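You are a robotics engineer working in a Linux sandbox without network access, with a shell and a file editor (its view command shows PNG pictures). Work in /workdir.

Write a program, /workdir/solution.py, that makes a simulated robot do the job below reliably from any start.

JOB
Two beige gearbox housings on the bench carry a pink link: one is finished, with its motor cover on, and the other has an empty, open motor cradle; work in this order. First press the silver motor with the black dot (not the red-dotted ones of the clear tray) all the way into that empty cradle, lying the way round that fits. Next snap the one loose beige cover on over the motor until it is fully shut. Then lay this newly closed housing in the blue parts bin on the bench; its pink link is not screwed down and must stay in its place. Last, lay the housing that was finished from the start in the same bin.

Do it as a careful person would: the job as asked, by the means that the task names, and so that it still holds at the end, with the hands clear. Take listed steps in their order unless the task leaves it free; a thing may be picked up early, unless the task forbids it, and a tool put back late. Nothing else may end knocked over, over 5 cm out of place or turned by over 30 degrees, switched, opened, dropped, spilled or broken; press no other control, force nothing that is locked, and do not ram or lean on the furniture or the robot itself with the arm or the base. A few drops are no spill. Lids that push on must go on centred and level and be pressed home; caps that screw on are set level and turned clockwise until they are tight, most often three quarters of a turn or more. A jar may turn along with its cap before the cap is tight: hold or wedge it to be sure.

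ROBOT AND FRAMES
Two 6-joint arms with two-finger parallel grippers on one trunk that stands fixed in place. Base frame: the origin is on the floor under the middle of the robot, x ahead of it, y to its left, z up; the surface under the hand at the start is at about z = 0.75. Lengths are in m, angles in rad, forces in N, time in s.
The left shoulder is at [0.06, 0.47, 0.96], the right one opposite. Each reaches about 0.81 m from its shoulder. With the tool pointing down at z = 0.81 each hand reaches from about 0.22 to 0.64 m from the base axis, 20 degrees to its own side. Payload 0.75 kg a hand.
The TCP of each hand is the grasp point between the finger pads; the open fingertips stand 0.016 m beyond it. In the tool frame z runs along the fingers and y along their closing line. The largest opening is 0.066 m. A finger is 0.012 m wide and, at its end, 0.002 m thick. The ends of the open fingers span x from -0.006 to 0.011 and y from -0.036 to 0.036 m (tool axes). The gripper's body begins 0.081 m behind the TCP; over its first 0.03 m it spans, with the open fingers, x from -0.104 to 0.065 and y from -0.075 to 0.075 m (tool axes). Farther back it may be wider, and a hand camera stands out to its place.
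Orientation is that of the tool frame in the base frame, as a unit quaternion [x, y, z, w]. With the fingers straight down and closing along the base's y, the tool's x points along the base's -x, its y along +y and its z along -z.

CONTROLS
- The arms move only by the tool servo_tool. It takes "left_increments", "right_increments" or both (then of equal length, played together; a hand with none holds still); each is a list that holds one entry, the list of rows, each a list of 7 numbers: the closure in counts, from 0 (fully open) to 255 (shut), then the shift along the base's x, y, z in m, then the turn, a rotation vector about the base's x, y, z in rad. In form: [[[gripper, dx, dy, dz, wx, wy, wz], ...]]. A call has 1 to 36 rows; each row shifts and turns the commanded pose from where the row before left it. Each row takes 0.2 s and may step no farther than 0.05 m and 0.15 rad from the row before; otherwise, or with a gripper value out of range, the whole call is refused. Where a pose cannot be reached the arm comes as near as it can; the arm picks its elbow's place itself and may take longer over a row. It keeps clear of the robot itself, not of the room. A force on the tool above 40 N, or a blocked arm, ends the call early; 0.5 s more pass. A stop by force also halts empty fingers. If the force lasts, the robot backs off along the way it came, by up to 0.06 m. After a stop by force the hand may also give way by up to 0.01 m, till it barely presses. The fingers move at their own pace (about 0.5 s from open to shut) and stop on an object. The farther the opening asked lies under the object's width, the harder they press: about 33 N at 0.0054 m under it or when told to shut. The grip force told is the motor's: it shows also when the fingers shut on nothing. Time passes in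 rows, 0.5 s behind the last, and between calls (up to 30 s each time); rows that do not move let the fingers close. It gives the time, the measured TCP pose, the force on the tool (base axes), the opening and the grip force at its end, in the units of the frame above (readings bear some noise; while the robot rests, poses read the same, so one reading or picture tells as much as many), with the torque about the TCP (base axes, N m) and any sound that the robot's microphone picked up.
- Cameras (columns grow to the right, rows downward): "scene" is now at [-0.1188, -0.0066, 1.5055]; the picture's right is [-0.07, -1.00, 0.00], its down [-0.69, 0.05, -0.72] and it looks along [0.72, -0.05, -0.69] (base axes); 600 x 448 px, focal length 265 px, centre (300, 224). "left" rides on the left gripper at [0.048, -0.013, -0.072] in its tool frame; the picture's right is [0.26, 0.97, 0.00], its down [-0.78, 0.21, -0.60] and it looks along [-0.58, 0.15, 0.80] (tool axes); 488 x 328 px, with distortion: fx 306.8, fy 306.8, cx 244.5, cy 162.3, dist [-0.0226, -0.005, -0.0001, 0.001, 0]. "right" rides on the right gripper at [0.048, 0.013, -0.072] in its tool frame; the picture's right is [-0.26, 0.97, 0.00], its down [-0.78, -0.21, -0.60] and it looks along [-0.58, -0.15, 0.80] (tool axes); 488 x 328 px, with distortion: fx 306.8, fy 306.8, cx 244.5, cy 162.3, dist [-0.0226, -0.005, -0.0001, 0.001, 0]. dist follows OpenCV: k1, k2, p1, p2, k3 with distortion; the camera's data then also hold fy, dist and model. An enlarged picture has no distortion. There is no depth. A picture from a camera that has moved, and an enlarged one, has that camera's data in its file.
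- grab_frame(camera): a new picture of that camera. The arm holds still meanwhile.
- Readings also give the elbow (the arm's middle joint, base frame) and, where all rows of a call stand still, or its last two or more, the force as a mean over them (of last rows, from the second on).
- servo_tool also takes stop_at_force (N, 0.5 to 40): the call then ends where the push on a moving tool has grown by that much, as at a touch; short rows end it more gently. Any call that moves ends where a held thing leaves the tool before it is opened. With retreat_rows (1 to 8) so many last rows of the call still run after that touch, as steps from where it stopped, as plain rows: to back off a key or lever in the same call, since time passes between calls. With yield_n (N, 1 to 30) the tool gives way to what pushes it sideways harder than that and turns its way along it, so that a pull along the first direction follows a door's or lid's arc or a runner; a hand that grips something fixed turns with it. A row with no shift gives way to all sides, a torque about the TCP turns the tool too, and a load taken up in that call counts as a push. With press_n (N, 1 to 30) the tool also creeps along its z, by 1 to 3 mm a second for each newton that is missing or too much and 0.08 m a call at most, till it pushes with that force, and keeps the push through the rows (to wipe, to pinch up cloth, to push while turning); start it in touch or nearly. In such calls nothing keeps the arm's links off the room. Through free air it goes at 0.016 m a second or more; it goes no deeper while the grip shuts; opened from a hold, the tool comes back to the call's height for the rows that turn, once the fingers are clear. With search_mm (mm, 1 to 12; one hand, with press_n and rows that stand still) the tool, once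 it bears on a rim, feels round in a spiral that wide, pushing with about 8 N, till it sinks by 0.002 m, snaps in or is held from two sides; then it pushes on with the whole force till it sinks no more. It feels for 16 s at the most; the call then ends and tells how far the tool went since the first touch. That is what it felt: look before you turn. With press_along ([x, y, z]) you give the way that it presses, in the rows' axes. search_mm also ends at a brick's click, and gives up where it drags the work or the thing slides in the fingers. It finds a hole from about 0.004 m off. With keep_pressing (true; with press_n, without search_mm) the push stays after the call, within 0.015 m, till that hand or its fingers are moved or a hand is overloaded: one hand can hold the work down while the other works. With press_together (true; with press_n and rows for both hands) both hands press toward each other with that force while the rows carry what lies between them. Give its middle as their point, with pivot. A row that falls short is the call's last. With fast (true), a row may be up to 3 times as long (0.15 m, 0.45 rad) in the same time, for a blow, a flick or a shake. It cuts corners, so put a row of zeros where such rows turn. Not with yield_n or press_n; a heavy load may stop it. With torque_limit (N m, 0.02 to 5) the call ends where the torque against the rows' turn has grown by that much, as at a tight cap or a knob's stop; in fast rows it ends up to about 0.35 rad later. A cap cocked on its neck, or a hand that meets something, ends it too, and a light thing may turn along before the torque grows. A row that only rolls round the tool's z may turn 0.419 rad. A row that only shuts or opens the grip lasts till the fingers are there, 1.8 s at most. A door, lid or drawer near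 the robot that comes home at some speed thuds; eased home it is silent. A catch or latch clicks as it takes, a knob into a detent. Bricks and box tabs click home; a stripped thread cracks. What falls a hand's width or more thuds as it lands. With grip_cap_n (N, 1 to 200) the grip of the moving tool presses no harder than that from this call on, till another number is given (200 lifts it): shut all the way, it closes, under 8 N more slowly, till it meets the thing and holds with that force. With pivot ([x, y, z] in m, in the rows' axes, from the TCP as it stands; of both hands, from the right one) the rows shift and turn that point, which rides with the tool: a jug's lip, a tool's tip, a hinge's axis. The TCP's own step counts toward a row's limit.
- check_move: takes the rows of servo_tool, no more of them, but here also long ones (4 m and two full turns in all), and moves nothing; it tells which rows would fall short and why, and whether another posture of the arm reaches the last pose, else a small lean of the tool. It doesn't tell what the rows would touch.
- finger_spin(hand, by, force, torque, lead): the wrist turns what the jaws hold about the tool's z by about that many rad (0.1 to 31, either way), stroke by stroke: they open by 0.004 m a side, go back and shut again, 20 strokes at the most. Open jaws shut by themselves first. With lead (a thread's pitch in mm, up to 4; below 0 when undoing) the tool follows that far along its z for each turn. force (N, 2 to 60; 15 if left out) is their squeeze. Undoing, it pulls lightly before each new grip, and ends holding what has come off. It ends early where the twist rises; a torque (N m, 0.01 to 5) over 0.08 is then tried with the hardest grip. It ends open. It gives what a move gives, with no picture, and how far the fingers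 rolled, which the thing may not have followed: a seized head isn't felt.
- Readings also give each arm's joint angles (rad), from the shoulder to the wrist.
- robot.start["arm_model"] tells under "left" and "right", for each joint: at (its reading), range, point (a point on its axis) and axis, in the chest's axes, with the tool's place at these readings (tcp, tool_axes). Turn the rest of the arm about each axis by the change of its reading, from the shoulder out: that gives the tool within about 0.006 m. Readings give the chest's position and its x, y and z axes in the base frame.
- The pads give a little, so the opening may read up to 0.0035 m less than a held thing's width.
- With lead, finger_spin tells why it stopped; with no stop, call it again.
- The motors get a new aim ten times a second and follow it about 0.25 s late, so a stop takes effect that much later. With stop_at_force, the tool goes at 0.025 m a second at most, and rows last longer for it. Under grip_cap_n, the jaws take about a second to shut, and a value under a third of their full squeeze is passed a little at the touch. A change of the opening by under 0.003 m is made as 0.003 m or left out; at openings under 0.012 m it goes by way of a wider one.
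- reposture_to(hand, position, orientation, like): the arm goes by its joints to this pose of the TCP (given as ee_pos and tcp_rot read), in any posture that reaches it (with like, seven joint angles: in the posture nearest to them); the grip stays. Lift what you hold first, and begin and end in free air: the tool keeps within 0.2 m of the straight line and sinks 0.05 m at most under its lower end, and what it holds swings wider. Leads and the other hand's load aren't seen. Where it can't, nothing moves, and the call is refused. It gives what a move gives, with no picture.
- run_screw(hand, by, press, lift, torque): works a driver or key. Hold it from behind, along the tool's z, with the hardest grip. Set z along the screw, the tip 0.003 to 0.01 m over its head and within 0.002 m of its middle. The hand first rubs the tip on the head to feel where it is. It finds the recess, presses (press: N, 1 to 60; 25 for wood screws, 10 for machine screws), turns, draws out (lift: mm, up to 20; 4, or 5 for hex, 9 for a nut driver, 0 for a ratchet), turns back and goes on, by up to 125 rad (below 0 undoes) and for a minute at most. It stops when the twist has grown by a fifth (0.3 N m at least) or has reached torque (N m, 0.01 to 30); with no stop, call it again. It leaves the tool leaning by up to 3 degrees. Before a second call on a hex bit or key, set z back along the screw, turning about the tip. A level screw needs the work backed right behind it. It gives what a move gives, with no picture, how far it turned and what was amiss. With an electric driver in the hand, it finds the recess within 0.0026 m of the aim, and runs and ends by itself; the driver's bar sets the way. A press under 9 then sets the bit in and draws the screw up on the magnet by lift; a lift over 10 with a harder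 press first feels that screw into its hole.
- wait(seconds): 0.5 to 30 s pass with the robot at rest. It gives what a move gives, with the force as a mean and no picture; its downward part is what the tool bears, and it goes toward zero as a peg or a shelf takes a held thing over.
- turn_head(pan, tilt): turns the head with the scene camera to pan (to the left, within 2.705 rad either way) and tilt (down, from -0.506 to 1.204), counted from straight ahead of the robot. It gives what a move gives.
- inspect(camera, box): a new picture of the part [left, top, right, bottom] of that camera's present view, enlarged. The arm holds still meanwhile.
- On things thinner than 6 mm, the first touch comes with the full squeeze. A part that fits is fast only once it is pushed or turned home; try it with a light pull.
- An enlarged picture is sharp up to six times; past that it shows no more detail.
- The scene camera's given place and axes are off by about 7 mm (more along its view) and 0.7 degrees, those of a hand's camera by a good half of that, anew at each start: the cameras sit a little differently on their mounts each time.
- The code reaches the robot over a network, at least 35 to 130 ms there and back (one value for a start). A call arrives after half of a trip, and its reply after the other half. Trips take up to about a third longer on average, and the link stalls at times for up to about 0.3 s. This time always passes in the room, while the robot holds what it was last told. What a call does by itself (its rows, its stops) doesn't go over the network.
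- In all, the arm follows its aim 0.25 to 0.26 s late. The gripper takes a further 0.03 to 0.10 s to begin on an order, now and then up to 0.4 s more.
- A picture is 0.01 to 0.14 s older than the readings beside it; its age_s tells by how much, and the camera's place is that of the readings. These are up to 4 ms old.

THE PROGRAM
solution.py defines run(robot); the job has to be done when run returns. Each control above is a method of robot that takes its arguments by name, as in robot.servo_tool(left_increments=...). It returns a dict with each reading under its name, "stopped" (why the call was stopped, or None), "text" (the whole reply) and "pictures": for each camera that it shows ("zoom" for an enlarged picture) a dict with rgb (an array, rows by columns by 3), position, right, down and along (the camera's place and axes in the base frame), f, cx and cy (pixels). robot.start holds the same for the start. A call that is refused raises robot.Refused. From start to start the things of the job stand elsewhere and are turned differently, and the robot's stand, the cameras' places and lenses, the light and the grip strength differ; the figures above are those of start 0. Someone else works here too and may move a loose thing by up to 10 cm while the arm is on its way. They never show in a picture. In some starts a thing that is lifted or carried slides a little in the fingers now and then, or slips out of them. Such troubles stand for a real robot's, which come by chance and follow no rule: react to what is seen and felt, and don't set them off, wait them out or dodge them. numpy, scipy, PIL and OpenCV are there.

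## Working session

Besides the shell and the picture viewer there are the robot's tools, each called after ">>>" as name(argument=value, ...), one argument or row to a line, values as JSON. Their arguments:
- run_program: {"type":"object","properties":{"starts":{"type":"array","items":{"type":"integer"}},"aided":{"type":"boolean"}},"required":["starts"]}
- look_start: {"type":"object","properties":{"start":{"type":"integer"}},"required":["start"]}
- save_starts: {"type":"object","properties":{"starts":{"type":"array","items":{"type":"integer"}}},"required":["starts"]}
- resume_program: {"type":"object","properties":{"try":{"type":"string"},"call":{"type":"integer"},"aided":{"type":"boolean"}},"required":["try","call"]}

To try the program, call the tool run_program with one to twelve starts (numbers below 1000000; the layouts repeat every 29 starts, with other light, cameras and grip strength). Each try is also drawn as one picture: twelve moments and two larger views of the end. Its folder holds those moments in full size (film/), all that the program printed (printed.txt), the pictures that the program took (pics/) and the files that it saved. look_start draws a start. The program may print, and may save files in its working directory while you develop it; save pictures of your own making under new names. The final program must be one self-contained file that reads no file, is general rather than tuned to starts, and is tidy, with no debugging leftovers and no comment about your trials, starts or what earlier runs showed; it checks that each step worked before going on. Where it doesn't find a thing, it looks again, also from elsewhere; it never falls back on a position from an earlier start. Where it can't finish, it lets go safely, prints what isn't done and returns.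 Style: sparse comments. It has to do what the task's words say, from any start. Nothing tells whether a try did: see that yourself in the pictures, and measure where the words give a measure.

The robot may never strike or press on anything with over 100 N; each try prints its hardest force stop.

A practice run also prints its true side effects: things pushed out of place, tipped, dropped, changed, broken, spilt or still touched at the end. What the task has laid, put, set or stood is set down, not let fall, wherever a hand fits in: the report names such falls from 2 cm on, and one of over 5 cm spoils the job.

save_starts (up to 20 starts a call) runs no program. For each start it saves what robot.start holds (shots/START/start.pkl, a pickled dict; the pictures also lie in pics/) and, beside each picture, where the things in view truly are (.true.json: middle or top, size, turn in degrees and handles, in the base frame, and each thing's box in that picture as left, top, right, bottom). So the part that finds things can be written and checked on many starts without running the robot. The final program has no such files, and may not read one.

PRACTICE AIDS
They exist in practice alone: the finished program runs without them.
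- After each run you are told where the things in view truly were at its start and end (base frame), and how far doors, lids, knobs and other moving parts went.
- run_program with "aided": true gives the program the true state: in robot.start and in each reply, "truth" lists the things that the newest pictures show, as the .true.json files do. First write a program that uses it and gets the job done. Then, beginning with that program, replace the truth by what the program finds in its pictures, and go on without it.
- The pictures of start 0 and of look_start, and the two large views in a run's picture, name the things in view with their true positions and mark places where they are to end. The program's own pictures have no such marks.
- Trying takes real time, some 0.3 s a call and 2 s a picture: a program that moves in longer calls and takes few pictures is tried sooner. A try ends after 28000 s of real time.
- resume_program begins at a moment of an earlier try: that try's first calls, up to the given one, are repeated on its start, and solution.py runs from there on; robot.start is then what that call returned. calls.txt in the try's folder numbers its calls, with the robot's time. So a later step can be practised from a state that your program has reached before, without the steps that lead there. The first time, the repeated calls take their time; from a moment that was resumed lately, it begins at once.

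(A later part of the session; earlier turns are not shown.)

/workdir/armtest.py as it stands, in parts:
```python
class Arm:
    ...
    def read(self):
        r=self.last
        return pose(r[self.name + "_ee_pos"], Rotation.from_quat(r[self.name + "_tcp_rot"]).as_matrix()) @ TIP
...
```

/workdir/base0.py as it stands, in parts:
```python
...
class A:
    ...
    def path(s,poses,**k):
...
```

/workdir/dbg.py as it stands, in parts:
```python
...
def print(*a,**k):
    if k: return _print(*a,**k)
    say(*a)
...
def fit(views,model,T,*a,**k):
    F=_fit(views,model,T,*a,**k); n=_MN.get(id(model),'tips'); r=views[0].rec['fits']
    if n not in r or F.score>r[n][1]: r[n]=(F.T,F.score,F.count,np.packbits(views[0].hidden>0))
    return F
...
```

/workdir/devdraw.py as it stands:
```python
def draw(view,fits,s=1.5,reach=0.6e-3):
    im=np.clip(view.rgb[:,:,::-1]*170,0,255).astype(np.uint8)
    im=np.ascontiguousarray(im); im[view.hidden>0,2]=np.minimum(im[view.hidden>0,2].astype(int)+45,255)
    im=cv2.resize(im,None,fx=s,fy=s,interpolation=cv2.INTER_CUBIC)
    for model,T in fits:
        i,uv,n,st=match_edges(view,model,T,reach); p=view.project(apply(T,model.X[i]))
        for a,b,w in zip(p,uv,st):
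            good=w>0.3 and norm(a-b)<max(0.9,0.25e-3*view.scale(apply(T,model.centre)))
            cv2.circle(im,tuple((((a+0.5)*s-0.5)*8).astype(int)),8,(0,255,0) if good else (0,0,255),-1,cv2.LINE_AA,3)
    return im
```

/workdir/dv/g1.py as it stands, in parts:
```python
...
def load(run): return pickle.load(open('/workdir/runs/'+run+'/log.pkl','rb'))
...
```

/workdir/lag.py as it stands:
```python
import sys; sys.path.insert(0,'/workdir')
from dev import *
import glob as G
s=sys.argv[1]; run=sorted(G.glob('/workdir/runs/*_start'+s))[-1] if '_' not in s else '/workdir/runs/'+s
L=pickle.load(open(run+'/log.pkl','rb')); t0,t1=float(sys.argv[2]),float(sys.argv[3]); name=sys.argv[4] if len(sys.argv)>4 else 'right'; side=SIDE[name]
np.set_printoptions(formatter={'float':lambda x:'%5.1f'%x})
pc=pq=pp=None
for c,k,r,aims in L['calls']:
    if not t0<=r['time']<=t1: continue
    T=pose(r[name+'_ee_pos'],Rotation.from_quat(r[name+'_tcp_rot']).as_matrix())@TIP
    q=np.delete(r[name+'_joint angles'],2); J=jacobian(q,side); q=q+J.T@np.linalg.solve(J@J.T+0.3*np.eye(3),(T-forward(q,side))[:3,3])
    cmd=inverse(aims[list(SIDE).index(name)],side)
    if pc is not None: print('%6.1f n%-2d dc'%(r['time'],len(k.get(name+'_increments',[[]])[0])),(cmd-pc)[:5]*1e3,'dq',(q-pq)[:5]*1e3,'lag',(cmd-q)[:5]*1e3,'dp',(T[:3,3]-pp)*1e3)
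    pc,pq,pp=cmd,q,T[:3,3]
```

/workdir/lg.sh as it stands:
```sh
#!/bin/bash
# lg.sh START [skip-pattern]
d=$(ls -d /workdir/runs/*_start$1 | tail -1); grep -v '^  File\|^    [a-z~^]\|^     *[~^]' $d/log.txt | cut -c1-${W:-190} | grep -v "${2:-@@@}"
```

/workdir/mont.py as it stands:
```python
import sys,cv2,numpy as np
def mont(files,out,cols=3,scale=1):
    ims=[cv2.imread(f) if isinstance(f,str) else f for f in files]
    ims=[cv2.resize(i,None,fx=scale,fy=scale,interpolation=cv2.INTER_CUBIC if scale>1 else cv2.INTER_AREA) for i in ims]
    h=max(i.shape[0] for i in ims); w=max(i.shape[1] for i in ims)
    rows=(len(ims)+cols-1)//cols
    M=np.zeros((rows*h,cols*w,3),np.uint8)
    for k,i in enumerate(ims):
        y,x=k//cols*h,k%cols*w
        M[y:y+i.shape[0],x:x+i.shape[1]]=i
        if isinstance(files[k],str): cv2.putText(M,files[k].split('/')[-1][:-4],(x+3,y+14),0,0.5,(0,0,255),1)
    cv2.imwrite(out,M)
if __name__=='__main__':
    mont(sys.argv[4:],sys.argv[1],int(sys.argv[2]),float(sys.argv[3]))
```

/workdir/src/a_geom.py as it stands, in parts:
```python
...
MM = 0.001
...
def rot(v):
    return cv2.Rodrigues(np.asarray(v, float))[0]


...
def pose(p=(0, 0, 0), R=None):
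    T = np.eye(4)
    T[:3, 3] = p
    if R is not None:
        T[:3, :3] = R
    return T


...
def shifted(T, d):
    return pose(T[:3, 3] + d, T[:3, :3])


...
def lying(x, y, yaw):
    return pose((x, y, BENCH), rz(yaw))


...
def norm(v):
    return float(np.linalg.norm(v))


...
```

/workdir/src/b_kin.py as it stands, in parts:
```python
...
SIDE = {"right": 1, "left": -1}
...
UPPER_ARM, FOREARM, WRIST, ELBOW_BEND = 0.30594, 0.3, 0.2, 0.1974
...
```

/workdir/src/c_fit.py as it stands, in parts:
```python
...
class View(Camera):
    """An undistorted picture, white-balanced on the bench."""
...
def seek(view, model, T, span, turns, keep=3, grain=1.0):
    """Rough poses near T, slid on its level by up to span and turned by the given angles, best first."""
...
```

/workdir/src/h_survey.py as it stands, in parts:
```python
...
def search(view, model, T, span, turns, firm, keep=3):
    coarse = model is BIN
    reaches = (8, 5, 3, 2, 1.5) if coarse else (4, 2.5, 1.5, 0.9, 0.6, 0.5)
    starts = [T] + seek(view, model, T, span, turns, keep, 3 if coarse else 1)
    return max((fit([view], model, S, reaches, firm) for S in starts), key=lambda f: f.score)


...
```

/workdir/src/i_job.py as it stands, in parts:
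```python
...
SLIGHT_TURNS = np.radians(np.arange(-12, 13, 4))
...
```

View /workdir/v/a.png

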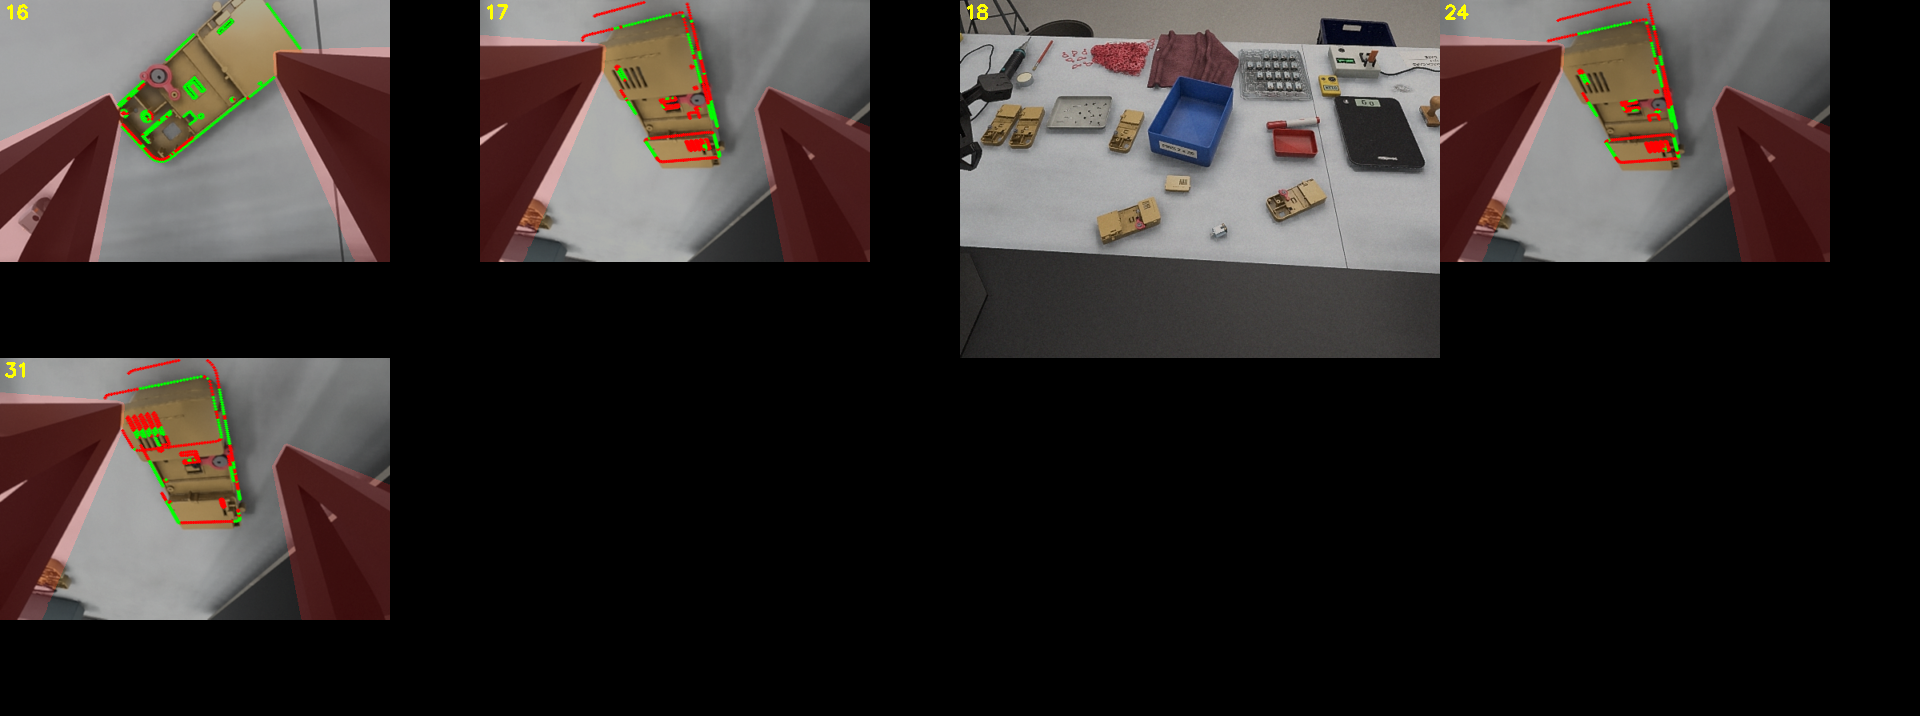

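```bash
cd /workdir && cat src/h_survey.py; cat dev.py | head -40
```

```text
# ---------------------------------------------------------------- finding things on the bench

CELL = 2 * MM
CELLS = np.dstack(np.meshgrid(np.arange(0.14, 0.8, CELL), np.arange(-0.5, 0.56, CELL), [BENCH + 0.008], indexing="ij"))
ALL_ROUND = np.radians(np.arange(0, 360, 8))
SLAB = box_corners((50, 153), (-700, 700), (870, 880))
LINK = np.array([(x, y, 17.5) for x, y in ((10.8, 15.5), (12.5, 14.5), (12.5, 16.5), (14.5, 15.5), (17, 10.3), (20.5, 8.7),
                                           (24.5, 9.7), (27.5, 13), (28.3, 17), (22, 22.3), (18, 20.5), (29.2, 23))]) * MM


def disc(radius):
    return cv2.getStructuringElement(cv2.MORPH_ELLIPSE, (2 * radius + 1,) * 2)


def tints(rgb):
    """Masks of the beige, pink and blue pixels."""
    hue, strength, value = cv2.split(cv2.cvtColor(np.ascontiguousarray(rgb, np.float32), cv2.COLOR_RGB2HSV))
    lit = value > 0.12
    return (lit & (hue > 22) & (hue < 48) & (strength > 0.24), lit & ((hue > 330) | (hue < 10)) & (strength > 0.3),
            lit & (hue > 205) & (hue < 245) & (strength > 0.42))


def search(view, model, T, span, turns, firm, keep=3):
    coarse = model is BIN
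    reaches = (8, 5, 3, 2, 1.5) if coarse else (4, 2.5, 1.5, 0.9, 0.6, 0.5)
    starts = [T] + seek(view, model, T, span, turns, keep, 3 if coarse else 1)
    return max((fit([view], model, S, reaches, firm) for S in starts), key=lambda f: f.score)


class Chart:
    """The bench from above, as one view shows it."""

    def __init__(self, view):
        uv = view.project(CELLS)
        rgb = sample(view.rgb, uv)
        self.seen = view.shows(uv)
        self.beige, self.pink, self.blue = (m & self.seen for m in tints(rgb))
        self.grey = np.clip(100 * rgb.mean(2), 0, 255).astype(np.uint8)
        ground = np.maximum(cv2.medianBlur(self.grey, 31), 55).astype(np.float32)
        odd = (np.abs(self.grey / ground - 1) > 0.25) | (np.ptp(rgb, axis=2) > 0.2 * rgb.max(2))
        odd = cv2.morphologyEx((odd & self.seen).astype(np.uint8), cv2.MORPH_CLOSE, disc(2))
        self.odd = cv2.morphologyEx(odd, cv2.MORPH_OPEN, disc(2)) > 0

    def blobs(self, mask, least, most):
        """Middles and cells of the patches with an area between least and most, in square mm."""
        n, labels, stats, _ = cv2.connectedComponentsWithStats(mask.astype(np.uint8))
        return [(CELLS[labels == k].mean(0), labels == k) for k in range(1, n) if least < 4 * stats[k, 4] < most]

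    def places(self, model):
        """Where a thing of this kind may lie, likeliest first."""
        beige = cv2.morphologyEx((self.beige | self.pink).astype(np.uint8), cv2.MORPH_CLOSE, disc(1)) > 0
        if model is MOTOR:
            taken = cv2.dilate((beige | self.blue | ~self.seen).astype(np.uint8), disc(2)) > 0
            grey = cv2.medianBlur(np.where(taken, 0, self.grey), 3)
            spots = np.min([cv2.morphologyEx(grey, cv2.MORPH_BLACKHAT, shape)
                            for shape in (disc(11), np.ones((1, 27)), np.ones((27, 1)))], axis=0) * ~taken
            spots = cv2.GaussianBlur(np.maximum(spots.astype(np.float32) - 12, 0), (0, 0), 3.5)
            peaks = (spots == cv2.dilate(spots, disc(9))) & (spots > 2) & (CELLS[..., 0] < 0.62)
            return list(CELLS[peaks][np.argsort(-(spots * (0.7 - CELLS[..., 0]))[peaks])])
        if model is BIN:
            places = [p - (0.03, 0, 0) for p, _ in self.blobs(self.blue, 12000, 90000)]
        elif model is COVER:
            places = [p for p, cells in self.blobs(beige, 600, 4200) if self.beige[cells].mean() > 0.6]
        else:
            around = cv2.blur(self.beige.astype(np.float32), (25, 25))
            edge = cv2.dilate((~self.seen).astype(np.uint8), disc(3)) > 0
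            places = [p for p, cells in self.blobs(cv2.dilate(self.pink.astype(np.uint8), disc(2)), 150, 1200)
                      if around[cells].mean() > 0.2]
            places += [p for p, cells in self.blobs(beige, 1500, 12000)
                       if edge[cells].any() and p[0] < 0.3 and self.pink[cells].sum() < 10]
        return sorted(places, key=lambda p: norm(p - (0.3, 0, BENCH)))

    def patch(self, corners, margin):
        mask = np.zeros(self.odd.shape, np.uint8)
        outline = cv2.convexHull(((corners[:, :2] - CELLS[0, 0, :2]) / CELL)[:, ::-1].round().astype(np.int32))
        cv2.fillConvexPoly(mask, outline, 1)
        cv2.polylines(mask, [outline], True, 1, max(1, int(2 * margin / CELL)))
        return mask > 0

    def bare(self, corners, margin, besides):
        """Whether the bench is seen to be empty there, but for the given boxes."""
        taken = (self.odd | ~self.seen) & self.patch(corners, margin)
        for box in besides if taken.any() else ():
            taken &= ~self.patch(box.corners, 0.02)
        return taken.sum() < 10


def reddish(view, X):
    """The share of the points that look red or pink; None where too few of them are in view."""
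    colours = view.colour(X)
    return tints(colours[None])[1].mean() if len(colours) > len(X) / 3 else None


def marked_right(view, thing, T):
    """The motor's dot is not red, and a housing has its pink link."""
    if thing.model is MOTOR:
        return (reddish(view, apply(T, arc(0, 4.08, 15, 1.5) * MM)) or 0) < 0.5
    share = reddish(view, apply(T, LINK)) if thing.model in (HOUSING_OPEN, HOUSING_SHUT, HOUSING_BASE) else None
    return share is None or share > 0.3


class Scout:
    def __init__(self, rig):
        self.rig = rig
        self.chart = self.camera = self.white = self.pan = None

    def aim(self, pan, tilt):
        self.rig.call("turn_head", pan=pan, tilt=tilt)
        view = View(self.rig.robot.grab_frame(camera="scene")["pictures"]["scene"])
        self.camera, self.pan = Camera(view.T, view.f, view.c, view.size), pan

    def look(self, points, margin):
        view = View(self.rig.enlarged("scene", self.camera, points, margin, 6), white=self.white)
        self.white = view.white
        return view.without([SLAB])

    def overview(self):
        view = self.look(box_corners((190, 740), (-400, 480), [750]), 0)
        self.chart = Chart(view)
        return view

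    def glance(self, thing):
        """The pose of a thing near its known place, which an arm may partly hide."""
        found = search(self.look(apply(thing.T, thing.model.hull), 0.04), thing.model, levelled(thing.T), 0.03, [0],
                       (20, 20, 0.3, 0.01, 0.01, 0.1))
        if found.score < 0.25:
            raise Trouble(f"the {thing.name} is not where it was")
        return found.T

    def identify(self, thing, view, eye, others, radius):
        """Looks closely at the places where the thing may lie, within radius of where it was last known."""
        hulls = [apply(other.T, other.model.hull) for other in others]
        places = Chart(view.without(hulls, 2 * MM)).places(thing.model)[:6]
        if thing.T is not None:
            places = sorted((p for p in places if norm(p - thing.T[:3, 3]) < radius), key=lambda p: norm(p - thing.T[:3, 3]))
        big = thing.model is BIN
        for place in places:
            close = eye.look(place[None], 0.19 if big else 0.08).without(hulls)
            found = search(close, thing.model, lying(*place[:2], 0), 0.05 if big else 0.04, ALL_ROUND[:23 if big else None],
                           (20, 20, 0.3 if eye is self else 3, 0.02, 0.02, 0.5), 4)
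            rival = {HOUSING_OPEN: HOUSING_SHUT, HOUSING_SHUT: HOUSING_OPEN}.get(thing.model)
            if rival and fit([close], rival, found.T, (0.9, 0.6), (1, 1, 0.3, 0.01, 0.01, 0.01)).score > found.score:
                continue
            if found.score > (0.45 if big else 0.62) and found.count > 120 and marked_right(close, thing, found.T):
                flipped = big and thing.T is not None and found.T[:2, 0] @ thing.T[:2, 0] < 0
                thing.put(levelled(found.T @ pose(R=rz(np.pi * flipped))), charted=eye is self)
                return True
        return False

    def outlooks(self):
        """Views of the bench, and who took them: the head as usual, the head turned, then the hands."""
        for arm in self.rig.arms:
            arm.park()
        if self.pan != 0.05:
            self.aim(0.05, 0.7)
        yield self.overview(), self
        for pan in (0.5, -0.4):
            self.aim(pan, 0.62)
            yield self.look(box_corners((190, 800), (-500, 560), [750]), 0), self
        for x, turn in ((0.33, np.pi), (0.28, 0)):
            for arm in self.rig.arms:
                arm.spread(OPEN)
                for y in (0.27, 0.1):
                    arm.travel(pose((x, -y * arm.side, BENCH + 0.14), rz(turn) @ DOWN))
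                    yield arm.look().without([SLAB]), arm
                arm.park()

    def survey(self, things):
        """Finds the things, first those that still lie where they were; returns those not found."""
        missing, found = list(things), []
        for view, eye in self.outlooks():
            for radius, thing in list(itertools.product((0.06, np.inf), missing)):
                if thing in missing and (thing.T is not None or radius > 1) and self.identify(thing, view, eye, found, radius):
                    missing.remove(thing)
                    found.append(thing)
            if not missing:
                break
        return missing
import glob,json,pickle,time,sys
for f in sorted(glob.glob('/workdir/src/*.py')): exec(compile(open(f).read(),f,'exec'))
from mont import mont
np.set_printoptions(precision=2,suppress=True,linewidth=200)
def loadpic(f):
    p=json.load(open(f[:-4]+'.json')); p['rgb']=cv2.imread(f)[:,:,::-1].copy(); return p
exec(open('/workdir/devdraw.py').read())
```

```bash
cd /workdir && cat > dv/first.py <<'E'
import sys,re,glob; sys.path.insert(0,'/workdir')
from dev import *
cases=[]
for d in sorted(glob.glob('/workdir/runs/02[4-9]_*')+glob.glob('/workdir/runs/03*')):
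    try: L=pickle.load(open(d+'/log.pkl','rb')); lines=open(d+'/log.txt').read().split('\n')
    except Exception: continue
    prior={}; first=True
    for l in lines:
        m=re.search(r'identify (housing with|finished).* True \(([-\d.]+) ([-\d.]+) [\d.]+ \| ([-\d.]+)',l)
        if m: prior['HOUSING_OPEN' if m[1][0]=='h' else 'HOUSING_SHUT']=lying(float(m[2])*MM,float(m[3])*MM,np.radians(float(m[4])))
        if ' true_up ' in l: first=True
        if ' true_up left' in l: break
        m=re.search(r' sight .* v(\d+) (HOUSING_\w+) ([\d.]+)/',l)
        if m and first and m[2] in prior:
            first=False; r=L['views'][int(m[1])]; cases.append((d[-11:],r,m[2],prior[m[2]],float(m[3])))
pickle.dump(cases,open('/workdir/dv/first.pkl','wb')); print(len(cases),sorted(round(c[4],2) for c in cases))
E
python3 dv/first.py; cat > dv/first2.py <<'E'
import sys; sys.path.insert(0,'/workdir')
from dev import *
cases=pickle.load(open('/workdir/dv/first.pkl','rb'))
firm=(20,20,20,0.2,0.2,0.5)
def view_of(r,name):
    v=View(r,r['T'],r['white']); v.hidden=np.unpackbits(r['fits'][name][3])[:v.hidden.size].reshape(v.hidden.shape); return v
def A(v,m,T): return search(v,m,T,0.035,SLIGHT_TURNS,firm)
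def B(v,m,T):
    best=A(v,m,T)
    for depth in (0.9,1.1,0.8,1.2):
        if best.score>0.75: break
        S=shifted(T,(depth-1)*(T[:3,3]-v.T[:3,3]))
        best=max(best,search(v,m,S,0.035,SLIGHT_TURNS,firm),key=lambda f:f.score)
    return best
def C(v,m,T):
    best=A(v,m,T)
    if best.score>0.75: return best
    starts=seek(v,m,T,0.035,SLIGHT_TURNS,7)
    return max([best]+[fit([v],m,S,(9,6,4,4,2.5,1.5,0.9,0.6,0.5),firm) for S in starts],key=lambda f:f.score)
def D(v,m,T):
    best=A(v,m,T)
    for _ in range(3):
        if best.score>0.75: break
        best=max(best,search(v,m,best.T,0.02,SLIGHT_TURNS[2:5],firm),key=lambda f:f.score)
    return best
rng=np.random.default_rng(0)
for f in (A,B,C,D):
    out=[]; t=time.time(); rng=np.random.default_rng(0)
    for d,r,name,T,sc in cases:
        v=view_of(r,name)
        if sc<0.7: out.append(round(f(v,globals()[name],T).score,2))
    print(f.__name__,out,round(time.time()-t,1))
    bad=0;n=0
    for d,r,name,T,sc in cases[::2]:
        v=view_of(r,name); w=v.T[:3,3]+np.array([0,0,0.11])
        E=pose(w,rot(rng.normal(0,0.035,3)))@pose(-w+rng.normal(0,0.004,3))
        n+=1; bad+=f(v,globals()[name],E@T).score<0.65
    print('   perturbed fails',bad,'/',n,round(time.time()-t,1))
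E
python3 dv/first2.py
```

```text
109 [0.26, 0.3, 0.3, 0.31, 0.32, 0.33, 0.35, 0.35, 0.37, 0.38, 0.38, 0.43, 0.43, 0.49, 0.51, 0.51, 0.53, 0.54, 0.59, 0.61, 0.62, 0.71, 0.75, 0.78, 0.78, 0.78, 0.79, 0.8, 0.81, 0.82, 0.83, 0.83, 0.84, 0.85, 0.85, 0.86, 0.86, 0.86, 0.86, 0.86, 0.86, 0.87, 0.87, 0.87, 0.88, 0.88, 0.88, 0.88, 0.88, 0.89, 0.89, 0.89, 0.89, 0.89, 0.9, 0.9, 0.9, 0.9, 0.9, 0.9, 0.9, 0.9, 0.9, 0.9, 0.9, 0.9, 0.9, 0.9, 0.9, 0.91, 0.91, 0.91, 0.91, 0.91, 0.91, 0.92, 0.92, 0.93, 0.93, 0.94, 0.94, 0.94, 0.95, 0.95, 0.95, 0.95, 0.95, 0.95, 0.95, 0.96, 0.96, 0.96, 0.96, 0.96, 0.96, 0.96, 0.97, 0.97, 0.97, 0.97, 0.97, 0.97, 0.97, 0.97, 0.98, 0.98, 0.98, 0.98, 0.98]
A [np.float64(0.29), np.float64(0.37), np.float64(0.52), np.float64(0.51), np.float64(0.92), np.float64(0.38), np.float64(0.39), np.float64(0.54), np.float64(0.62), np.float64(0.61), np.float64(0.53), np.float64(0.58), np.float64(0.44), np.float64(0.26), np.float64(0.26), np.float64(0.35), np.float64(0.3), np.float64(0.37), np.float64(0.25), np.float64(0.28), np.float64(0.43)] 3.3
   perturbed fails 19 / 55 10.9
B [np.float64(0.41), np.float64(0.43), np.float64(0.52), np.float64(0.51), np.float64(0.92), np.float64(0.4), np.float64(0.42), np.float64(0.96), np.float64(0.97), np.float64(0.97), np.float64(0.97), np.float64(0.97), np.float64(0.44), np.float64(0.34), np.float64(0.44), np.float64(0.37), np.float64(0.3), np.float64(0.45), np.float64(0.43), np.float64(0.43), np.float64(0.43)] 11.8
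   perturbed fails 15 / 55 28.9
C [np.float64(0.92), np.float64(0.91), np.float64(0.91), np.float64(0.92), np.float64(0.92), np.float64(0.91), np.float64(0.92), np.float64(0.96), np.float64(0.97), np.float64(0.97), np.float64(0.97), np.float64(0.96), np.float64(0.83), np.float64(0.79), np.float64(0.76), np.float64(0.4), np.float64(0.79), np.float64(0.77), np.float64(0.79), np.float64(0.79), np.float64(0.79)] 7.7
   perturbed fails 8 / 55 19.6
D [np.float64(0.92), np.float64(0.91), np.float64(0.92), np.float64(0.92), np.float64(0.92), np.float64(0.91), np.float64(0.92), np.float64(0.96), np.float64(0.97), np.float64(0.97), np.float64(0.97), np.float64(0.97), np.float64(0.83), np.float64(0.79), np.float64(0.77), np.float64(0.77), np.float64(0.78), np.float64(0.78), np.float64(0.8), np.float64(0.79), np.float64(0.78)] 4.4
   perturbed fails 4 / 55 14.6
```

```bash
cd /workdir && W=260 ./lg.sh 69 'identify\|true_up' | awk '$1>268 && $1<385' | cut -c1-250; python3 lag.py 69 312 324; python3 - <<'E'
import pickle
L=pickle.load(open('/workdir/runs/037_start69/log.pkl','rb'))
for c,k,r,a in L['calls']:
    if 312<r['time']<324 or r.get('stopped'): print(round(r['time'],1),r['right_ee_pos'],r['right_force'],r['right_joint angles'],r['right_width'],r['right_elbow'])
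E
```

```text
 273.2 take blue bin width 0.0027 hold (-73.3 0.1 59.1 | 88.8 t6.8) 
 280.6 let_go 0.0238 z 812.9 
 282.2 sight left blue bin (418.8 69.4 750.0 | -4.4 t0.0) v43 BIN 1.00/58 
 282.2 slide_bin (414.3 67.4 750.0 | -4.9 t0.0) -> (418.8 69.4 750.0 | -4.4 t0.0) 
 282.2 fetch_bin DONE 
 282.2 glance (421.9 70.0 750.0 | -4.2 t1.2) v44 BIN 0.62/357 
 282.2 route housing  right cost 7.8 tilt 14 mk 0 w52 -> (412.2 34.8 754.0 | -94.4 t0.0) last=True 
 295.1 sight right blue bin (417.4 73.4 750.0 | -4.2 t0.0) v45 BIN 1.00/51 
 295.1 route housing  right cost 8.3 tilt 14 mk 0 w52 -> (410.9 38.8 754.0 | -94.2 t0.0) last=True 
 300.6 sight right housing  (377.7 -242.9 749.6 | 171.5 t0.0) v46 HOUSING_SHUT 0.95/342 
 308.3 sight right housing  (378.0 -243.2 749.6 | 171.4 t0.3) v47 HOUSING_SHUT 0.92/203 
 315.2 take housing  width 0.051 hold (-0.4 -11.5 4.6 | -90.4 t13.6) 
 322.6 !! stopped in row 2 (right hand): the force on the tool passed its limit at 40 N (the readings are from after the stop); the commanded pose is now the measured one []
 322.6 stow_fresh TROUBLE the right arm stopped: stopped in row 2 (right hand): the force on the tool passed its limit at 40 N (the readings are from after the stop); the commanded pose is now the measured one v47 HOUSING_SHUT 0.92/203
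 322.6 the right arm stopped: stopped in row 2 (right hand): the force on the tool passed its limit at 40 N (the readings are from after the stop); the commanded pose is now the measured one
 345.2 let_go 0.0571 z 754.7 
 347.5 lay right (377.9 -243.2 750.0 | 171.4 t0.0) 
 350.7 recover DONE 
 350.7 fetch_bin DONE 
 350.7 glance (421.8 67.8 749.9 | -4.8 t1.4) v56 BIN 0.60/356 
 350.7 route housing  right cost 7.9 tilt 14 mk 0 w52 -> (415.0 32.9 754.0 | -95.0 t0.0) last=True 
 363.1 sight right blue bin (417.4 74.5 750.0 | -4.4 t0.1) v57 BIN 1.00/57 
 363.1 route housing  right cost 8.6 tilt 14 mk 0 w52 -> (410.7 39.9 754.0 | -94.4 t0.0) last=True 
 368.7 sight right housing  (378.6 -242.6 749.5 | 171.5 t0.3) v58 HOUSING_SHUT 0.93/277 
 370.4 sight right housing  (378.4 -242.9 749.8 | 171.4 t0.3) v59 HOUSING_SHUT 0.88/205 
 376.2 take housing  width 0.051 hold (-0.9 -12.2 5.0 | -87.8 t13.7) 
 383.6 !! stopped in row 2 (right hand): the force on the tool passed its limit at 40 N (the readings are from after the stop); the commanded pose is now the measured one []
 383.6 stow_fresh TROUBLE the right arm stopped: stopped in row 2 (right hand): the force on the tool passed its limit at 40 N (the readings are from after the stop); the commanded pose is now the measured one v59 HOUSING_SHUT 0.88/205
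 383.6 the right arm stopped: stopped in row 2 (right hand): the force on the tool passed its limit at 40 N (the readings are from after the stop); the commanded pose is now the measured one
 313.2 n2  dc [  0.0   0.0   3.0  -0.0   0.0] dq [ -0.0  -0.1  -0.2  -0.0  -0.1] lag [  9.2   3.3  -8.8 -14.2 -16.2] dp [  0.2   0.1   0.1]
 315.2 n4  dc [  0.0   0.0   0.0   0.0   0.0] dq [ -0.3  -0.4  -0.4   3.8  -0.1] lag [  9.4   3.7  -8.3 -18.0 -16.1] dp [  0.1   0.5   0.3]
 320.4 n23 dc [340.0 388.5 -1106.6 -29.0 431.0] dq [342.1 420.1 -1160.9 -37.0 468.1] lag [  7.4 -27.9  46.0 -10.0 -53.2] dp [ 17.4 271.1  92.6]
 321.4 n2  dc [  0.0 -37.4  42.2   0.0 -27.4] dq [  0.2  -0.0  26.8   0.0 -17.2] lag [  7.2 -65.2  61.4 -10.1 -63.3] dp [ -1.2  -1.5  -8.3]
 322.6 n2  dc [  0.0  -2.5  -3.0   0.0   0.0] dq [ -0.2  -2.7  14.4  -0.0 -12.7] lag [  7.4 -65.1  44.0 -10.0 -50.6] dp [ -0.2  -0.5  -2.8]
312.2 [0.3851, -0.2277, 0.7686] [-8.4, -6.2, -1.0] [0.716, 0.611, 0.0, 1.726, -0.187, 0.977, -0.639] 0.066 [0.2271, -0.3249, 1.172]
313.2 [0.3853, -0.2276, 0.7687] [-1.0, 0.9, 0.1] [0.716, 0.611, 0.0, 1.726, -0.187, 0.977, -0.639] 0.066 [0.2271, -0.3249, 1.172]
315.2 [0.3854, -0.2271, 0.769] [-5.1, -5.1, -0.1] [0.716, 0.611, 0.0, 1.726, -0.183, 0.977, -0.644] 0.051 [0.2271, -0.3249, 1.172]
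320.4 [0.396, 0.0384, 0.8615] [-2.2, -4.6, 1.2] [1.058, 1.031, 0.0, 0.565, -0.22, 1.445, -2.044] 0.051 [0.201, -0.219, 1.0631]
321.4 [0.3949, 0.037, 0.8532] [1.9, 1.7, -6.3] [1.058, 1.031, 0.0, 0.592, -0.22, 1.428, -2.044] 0.051 [0.201, -0.219, 1.0631]
322.6 [0.3947, 0.0365, 0.8504] [11.1, 19.7, 2.0] [1.058, 1.028, 0.0, 0.606, -0.22, 1.415, -2.042] 0.051 [0.2009, -0.2191, 1.0642]
383.6 [0.3941, 0.0387, 0.8525] [7.1, 12.3, 1.2] [1.058, 1.018, 0.0, 0.62, -0.211, 1.4, -2.026] 0.051 [0.201, -0.2198, 1.0671]
451.4 [0.3981, 0.0338, 0.8511] [11.1, 19.3, 2.3] [1.047, 1.005, 0.0, 0.649, -0.209, 1.381, -2.054] 0.051 [0.2031, -0.223, 1.071]
524.9 [0.3951, 0.0382, 0.8564] [2.2, 4.6, 0.4] [1.058, 1.011, 0.0, 0.621, -0.216, 1.4, -2.053] 0.051 [0.2, -0.221, 1.069]
592.6 [0.3988, 0.0361, 0.8604] [9.4, 17.7, 1.8] [1.049, 1.0, 0.0, 0.63, -0.211, 1.395, -2.04] 0.051 [0.2019, -0.223, 1.072]
666.9 [0.3951, 0.0377, 0.8582] [10.1, 18.2, 2.7] [1.059, 1.011, 0.0, 0.616, -0.222, 1.408, -2.053] 0.051 [0.1998, -0.2209, 1.069]
```

View /workdir/runs/037_start69/film.png

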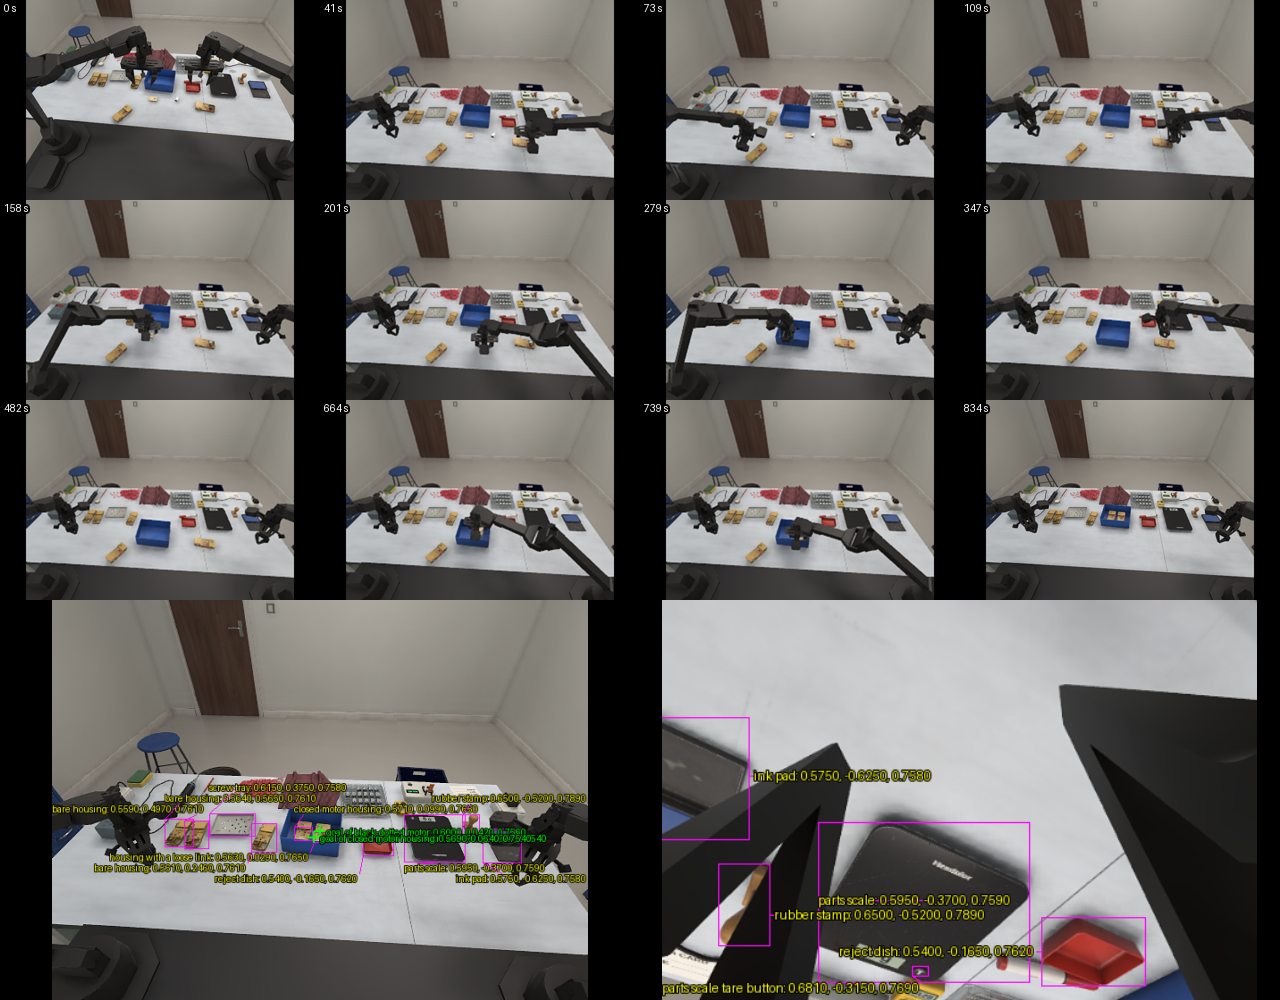

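```bash
cd /workdir && cat > dv/bend.py <<'E'
import sys,re,glob; sys.path.insert(0,'/workdir')
from dev import *
rows=[]
for d in sorted(glob.glob('/workdir/runs/02[4-9]_*')+glob.glob('/workdir/runs/03*')):
    try: L=pickle.load(open(d+'/log.pkl','rb'))
    except Exception: continue
    for c,k,r,a in L['calls']:
        for n in SIDE:
            if n+'_increments' in k:
                rows.append((r[n+'_joint angles'][3]-ELBOW_BEND,norm(r[n+'_force']),bool(r['stopped'] and 'force' in r['stopped']),len(k[n+'_increments'][0]),d[-11:]))
b=np.array([r[:4] for r in rows],float)
for lo in np.arange(0.1,1.2,0.05):
    m=(b[:,0]>=lo)&(b[:,0]<lo+0.05)
    if m.any(): print('%.2f n=%d short=%d stops=%d F95=%.0f max=%.0f'%(lo,m.sum(),(b[m,3]<=2).sum(),b[m,2].sum(),np.percentile(b[m,1],95),b[m,1].max()),len({r[4] for r,x in zip(rows,m) if x}))
E
python3 dv/bend.py; cat dv/cover.py | head -50; cat dv/plan2.py | head -60
```

```text
0.25 n=1 short=0 stops=0 F95=15 max=15 1
0.30 n=1 short=0 stops=0 F95=19 max=19 1
0.35 n=18 short=5 stops=0 F95=28 max=35 3
0.40 n=38 short=31 stops=5 F95=30 max=32 3
0.45 n=41 short=29 stops=1 F95=36 max=37 4
0.50 n=86 short=67 stops=0 F95=27 max=33 11
0.55 n=96 short=71 stops=0 F95=32 max=36 10
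0.60 n=89 short=49 stops=0 F95=29 max=34 16
0.65 n=71 short=45 stops=0 F95=31 max=36 12
0.70 n=96 short=61 stops=0 F95=30 max=33 17
0.75 n=156 short=101 stops=0 F95=25 max=31 14
0.80 n=296 short=192 stops=0 F95=25 max=32 22
0.85 n=225 short=149 stops=0 F95=25 max=30 23
0.90 n=306 short=209 stops=0 F95=22 max=30 32
0.95 n=256 short=186 stops=0 F95=23 max=29 19
1.00 n=199 short=132 stops=0 F95=20 max=24 23
1.05 n=344 short=248 stops=0 F95=20 max=24 24
1.10 n=299 short=183 stops=0 F95=17 max=24 26
1.15 n=153 short=92 stops=0 F95=17 max=21 17
exec(open('/workdir/dv/plan.py').read().split("if __name__")[0])
job=mock(0)
for th in (job.motor,job.cover,job.fresh):
  for x in (0.19,0.2,0.215,0.23,0.25):
    row=[]
    for y in (-0.25,-0.1,0,0.1):
        cs=[min(holds(job.arms,th,lying(x,y,a),[]).values(),default=99) for a in np.radians(np.arange(0,180 if th is not job.fresh else 360,22.5 if th is not job.fresh else 45))]
        row.append(' '.join('%2.0f'%c for c in cs))
    print(th.name[:5],x,' | '.join(row))
exec(open('/workdir/dv/plan.py').read().split("if __name__")[0])
def ps(T): return '(%.0f %.0f %.0f)'%(*T[:2,3]*1e3,np.degrees(yaw_of(T)))
for s in (map(int,sys.argv[1:]) if sys.argv[1:] else range(29)):
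    job=mock(s); job.loose=[job.bin,job.fresh,job.finished]; out=[]; t0=time.time()
    job.scout.survey=lambda *a:[]
    def take(thing,planner):
        p,last=planner()
        if p is None: raise Trouble('no way '+thing.name)
        out.append('%s:%s %.1f t%.0f%s'%(thing.name[:3],p.arm.name[0],p.cost,np.degrees(np.arcsin(p.grip.G[2,0])),'' if last else ps(p.goal))); job.cur=thing; return p,last
    job.take=take
    def leg(p,last): job.cur.put(p.goal)
    job.leg=leg
    def slide(goal): out.append('pull %.0f'%(apart(goal,job.bin.T)[0]*1e3)); job.bin_home=job.bin.T; job.bin.put(goal)
    job.slide_bin=slide
    try:
        for h in (job.fresh,job.finished):
            job.fetch_bin()
            a,g=job.bring(h,lambda:job.route(h,lambda arm:[job.bin.T@S for S in job.berths(h)])); job.loose.remove(h); job.bin.contents[h]=inv(job.bin.T)@g
    except Trouble as e: out.append('!!! '+str(e))
    print(s,' | '.join(out),'%.0fs'%(time.time()-t0),flush=True)
```

```bash
cd /workdir && W=230 ./lg.sh 75 'identify\|true_up\|sight .*housing  (\|line_up' | awk '$1>90 && $1<345' | sed 's/  */ /g; s/HOUSING_OPEN/H/; s/ t0.0//' | cut -c1-150
```

```text
 90.3 sight left motor (361.3 115.7 749.8 | -139.7 t0.2) v26 MOTOR 0.91/280 
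 116.8 take motor width 0.0188 hold (-0.0 -0.5 6.4 | 122.0 t0.1) cpu 4.8
 122.7 feel [0.06 0.01 0.25] [ 0.2 0.13 -0.06] v27 MOTOR 0.90/177 
 128.8 let_go 0.0227 z 757.0 
 130.3 lay left (290.0 50.0 750.0 | 180.0) 
 130.3 route motor right cost 1.7 tilt 7 mk 0 w20 -> (365.0 -200.3 762.0 | -119.9 t8.0) last=True 
 143.1 sight TROUBLE the motor is not where it was v28 MOTOR 0.05/188
 143.1 take TROUBLE the motor is not where it was v28 MOTOR 0.05/188
 143.1 seat_motor TROUBLE the motor is not where it was v28 MOTOR 0.05/188
 143.1 the motor is not where it was
 162.8 recover DONE cpu 4.8
 162.8 route motor right cost 1.9 tilt 7 mk 0 w20 -> (366.3 -200.5 761.4 | -120.0 t8.0) last=True 
 171.5 sight right motor (350.1 24.1 748.1 | -179.2 t0.5) v42 MOTOR 0.91/280 
 180.3 sight right motor (350.1 24.0 748.0 | -179.4 t0.4) v43 MOTOR 0.95/280 
 197.3 take motor width 0.0188 hold (0.7 -0.4 8.4 | 95.6 t7.0) 
 203.6 feel [ 0.14 -0.58 0.67] [0.1 0.01 0.22] v44 MOTOR 0.81/195 
 203.6 gauge [ 0.9 -2.4 59.9] [ 7.7 0.2 -0.8] H(325.5 -193.6 750.4 | -119.9) v44 MOTOR 0.81/195 H 0.93/144 
 210.2 feel [ 0.11 -0.72 0.91] [-0.28 -0.23 0.29] v45 MOTOR 0.84/188 
 210.2 gauge [-2. 4.7 14.6] [ 9.2 -0. 0.1] H(325.8 -193.7 750.6 | -119.8) v45 MOTOR 0.84/188 H 0.76/106 
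 216.6 feel [ 0.06 -0.83 1.06] [-0.76 -0.29 0.19] v46 MOTOR 0.86/190 
 216.6 gauge [-3.1 4.9 14.1] [9.8 0.2 0.8] H(325.7 -193.2 750.5 | -120.0) v46 MOTOR 0.86/190 H 0.78/101 
 220.4 feel [ 0.11 -0.78 1.08] [-0.57 -0.56 0.24] v47 MOTOR 0.85/185 
 220.4 gauge [-1.5 3.7 9.5] [9.4 0. 0.4] H(325.8 -193.5 750.5 | -119.9) v47 MOTOR 0.85/185 H 0.83/92 
 225.9 feel [ 0.01 -0.71 0.88] [-0.76 0.18 0.16] v48 MOTOR 0.81/188 
 225.9 gauge [1.7 0.4 6.4] [ 5.7 -1.9 -0.3] H(313.9 -188.9 750.2 | -118.8) v48 MOTOR 0.81/188 H 0.96/93 
 231.0 draw_out True v49 H 0.92/114 
 231.0 feel [ 0.06 -0.61 0.81] [-0.28 -0.25 0.36] v50 MOTOR 0.81/188 
 231.0 gauge [ 1.5 0.6 14.5] [ 4.9 -1.6 -0.3] H(313.1 -189.4 750.1 | -119.1) v50 MOTOR 0.81/188 H 0.94/101 
 236.2 feel [-0.09 -0.56 1.2 ] [-0.37 -1.17 0.56] v51 MOTOR 0.84/188 
 236.2 gauge [-4.9 4.7 14.2] [9.4 0.9 1.1] H(313.3 -189.6 750.2 | -119.5) v51 MOTOR 0.84/188 H 0.71/113 
 240.0 feel [-0.06 -0.57 1.16] [-0.22 -1.54 0.49] v52 MOTOR 0.82/189 
 240.0 gauge [-2.6 3.4 9.6] [8.9 0.6 1.1] H(313.7 -189.2 750.1 | -119.4) v52 MOTOR 0.82/189 H 0.80/92 
 245.5 feel [-0.04 -0.57 0.99] [-0.51 -1.3 0.38] v53 MOTOR 0.77/187 
 245.5 gauge [1.1 0.5 7.6] [ 5.5 -0.4 -1.2] H(303.6 -184.0 750.3 | -117.0) v53 MOTOR 0.77/187 H 0.93/95 
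 247.4 draw_out True v54 H 0.87/109 
 247.4 feel [-0.01 -0.66 1.2 ] [-0.55 -1.78 0.35] v55 MOTOR 0.77/187 
 247.4 gauge [-2. 2.1 16.2] [ 5.7 0.3 -1.3] H(303.6 -183.9 750.3 | -116.9) v55 MOTOR 0.77/187 H 0.85/99 
 249.5 feel [ 0.12 -0.5 0.94] [-0.15 -2.25 0.3 ] v56 MOTOR 0.81/187 
 249.5 gauge [-4.4 4.2 14. ] [8.5 0.2 1.1] H(303.4 -183.9 750.2 | -117.1) v56 MOTOR 0.81/187 H 0.76/119 
 260.5 feel [ 0.04 -0.61 1.17] [-0.37 -2.15 0.26] v57 MOTOR 0.82/187 
 260.5 gauge [-2.3 3.8 9.9] [ 8.6 -0.3 1.3] H(303.6 -184.1 750.0 | -117.1) v57 MOTOR 0.82/187 H 0.80/94 
 266.0 feel [-0.04 -0.61 0.99] [-0.95 -1.39 0.16] v58 MOTOR 0.82/185 
 266.0 gauge [1.9 0.6 6.3] [ 5.3 -2.3 -0.6] H(291.8 -180.4 749.8 | -115.3) v58 MOTOR 0.82/185 H 0.92/93 
 267.9 draw_out True v59 H 0.89/140 
 267.9 feel [ 0.05 -0.59 1.15] [-0.42 -2.13 0.37] v60 MOTOR 0.81/187 
 267.9 gauge [-1.2 1.6 15.7] [ 5. -1. -0.9] H(291.4 -180.5 750.0 | -115.3) v60 MOTOR 0.81/187 H 0.85/123 
 273.3 feel [-0.01 -0.64 1.27] [-0.36 -1.9 0.27] v61 MOTOR 0.81/188 
 273.3 gauge [-5.6 4.1 15.3] [ 9.1 -0.3 1.3] H(291.6 -180.6 750.0 | -115.4) v61 MOTOR 0.81/188 H 0.75/124 
 280.1 feel [ 0.03 -0.71 1.36] [-0.32 -2.52 0.17] v62 MOTOR 0.80/188 
 280.1 gauge [-1. 3.2 7.9] [ 8.8 -0.4 1. ] H(292.0 -179.6 750.1 | -114.9) v62 MOTOR 0.80/188 H 0.95/92 
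 285.2 feel [-0.03 -0.64 1.16] [-0.39 -2.03 0.09] v63 MOTOR 0.84/188 
 285.2 gauge [1.6 0.6 6.2] [ 4.8 -1.7 -0.3] H(279.5 -176.0 750.0 | -113.4) v63 MOTOR 0.84/188 H 0.94/96 
 287.2 draw_out True v64 H 0.89/123 
 287.2 feel [ 0.05 -0.64 1.26] [-0.25 -2.61 0.21] v65 MOTOR 0.82/189 
 287.2 gauge [ 0. 1.1 15.9] [ 4.7 -0.9 -0.5] H(279.5 -176.0 749.8 | -113.2) v65 MOTOR 0.82/189 H 0.82/129 
 296.6 feel [-0.01 -0.63 1.3 ] [ 0.04 -2.22 0.21] v66 MOTOR 0.80/188 
 296.6 gauge [-5.5 5.1 14.5] [ 8.7 -0.3 1.3] H(279.2 -176.3 750.1 | -113.4) v66 MOTOR 0.80/188 H 0.70/125 
 305.6 feel [-0.26 -0.44 0.72] [ 9.96 -6.18 1.37] v67 MOTOR 0.86/184 tips 0.60/188 
 305.6 gauge [-4.9 4.1 9.9] [-1.3 3.4 0.4] H(279.3 -175.4 750.2 | -113.7) v67 MOTOR 0.86/184 tips 0.60/188 H 0.70/117 
 311.7 feel [-0.24 -0.85 0.16] [ 6.01 -10.89 1.85] v68 MOTOR 0.79/188 
 311.7 gauge [-4.4 4.3 8.7] [-1.3 6.9 -0.5] H(266.0 -173.7 750.4 | -113.1) v68 MOTOR 0.79/188 H 0.77/107 
 313.6 draw_out True v69 H 0.81/130 
 313.6 feel [ 0.12 -0.92 0.07] [ 5.36 -13.05 1.4 ] v70 MOTOR 0.84/186 
 313.6 gauge [-5.9 4.9 18.5] [-0.5 9.1 0.2] H(265.9 -173.3 749.8 | -113.2) v70 MOTOR 0.84/186 H 0.80/111 
 320.9 feel [ 0.28 -0.7 -0.27] [ 5.5 -13.05 1.51] v71 MOTOR 0.81/187 
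 320.9 gauge [-4.7 4.7 15.1] [9. 0.5 1.2] H(265.4 -173.8 750.1 | -113.3) v71 MOTOR 0.81/187 H 0.91/127 
 333.1 feel [ 0.32 -0.81 -0.12] [ 5.23 -13.6 1.51] v72 MOTOR 0.84/188 
 333.1 gauge [-1.4 5. 9.8] [9.2 0.2 1.4] H(265.7 -172.9 750.1 | -113.3) v72 MOTOR 0.84/188 H 0.85/124 
 338.8 feel [ 0.34 -0.8 -0.29] [ 4.8 -13.27 1.36] v73 MOTOR 0.86/187 
 338.8 gauge [1.4 0.7 5.6] [ 5.3 -1.3 -0.5] H(255.5 -170.5 750.3 | -111.5) v73 MOTOR 0.86/187 H 0.92/106 
 338.8 tips 10.4 22.7 z 763.9
```

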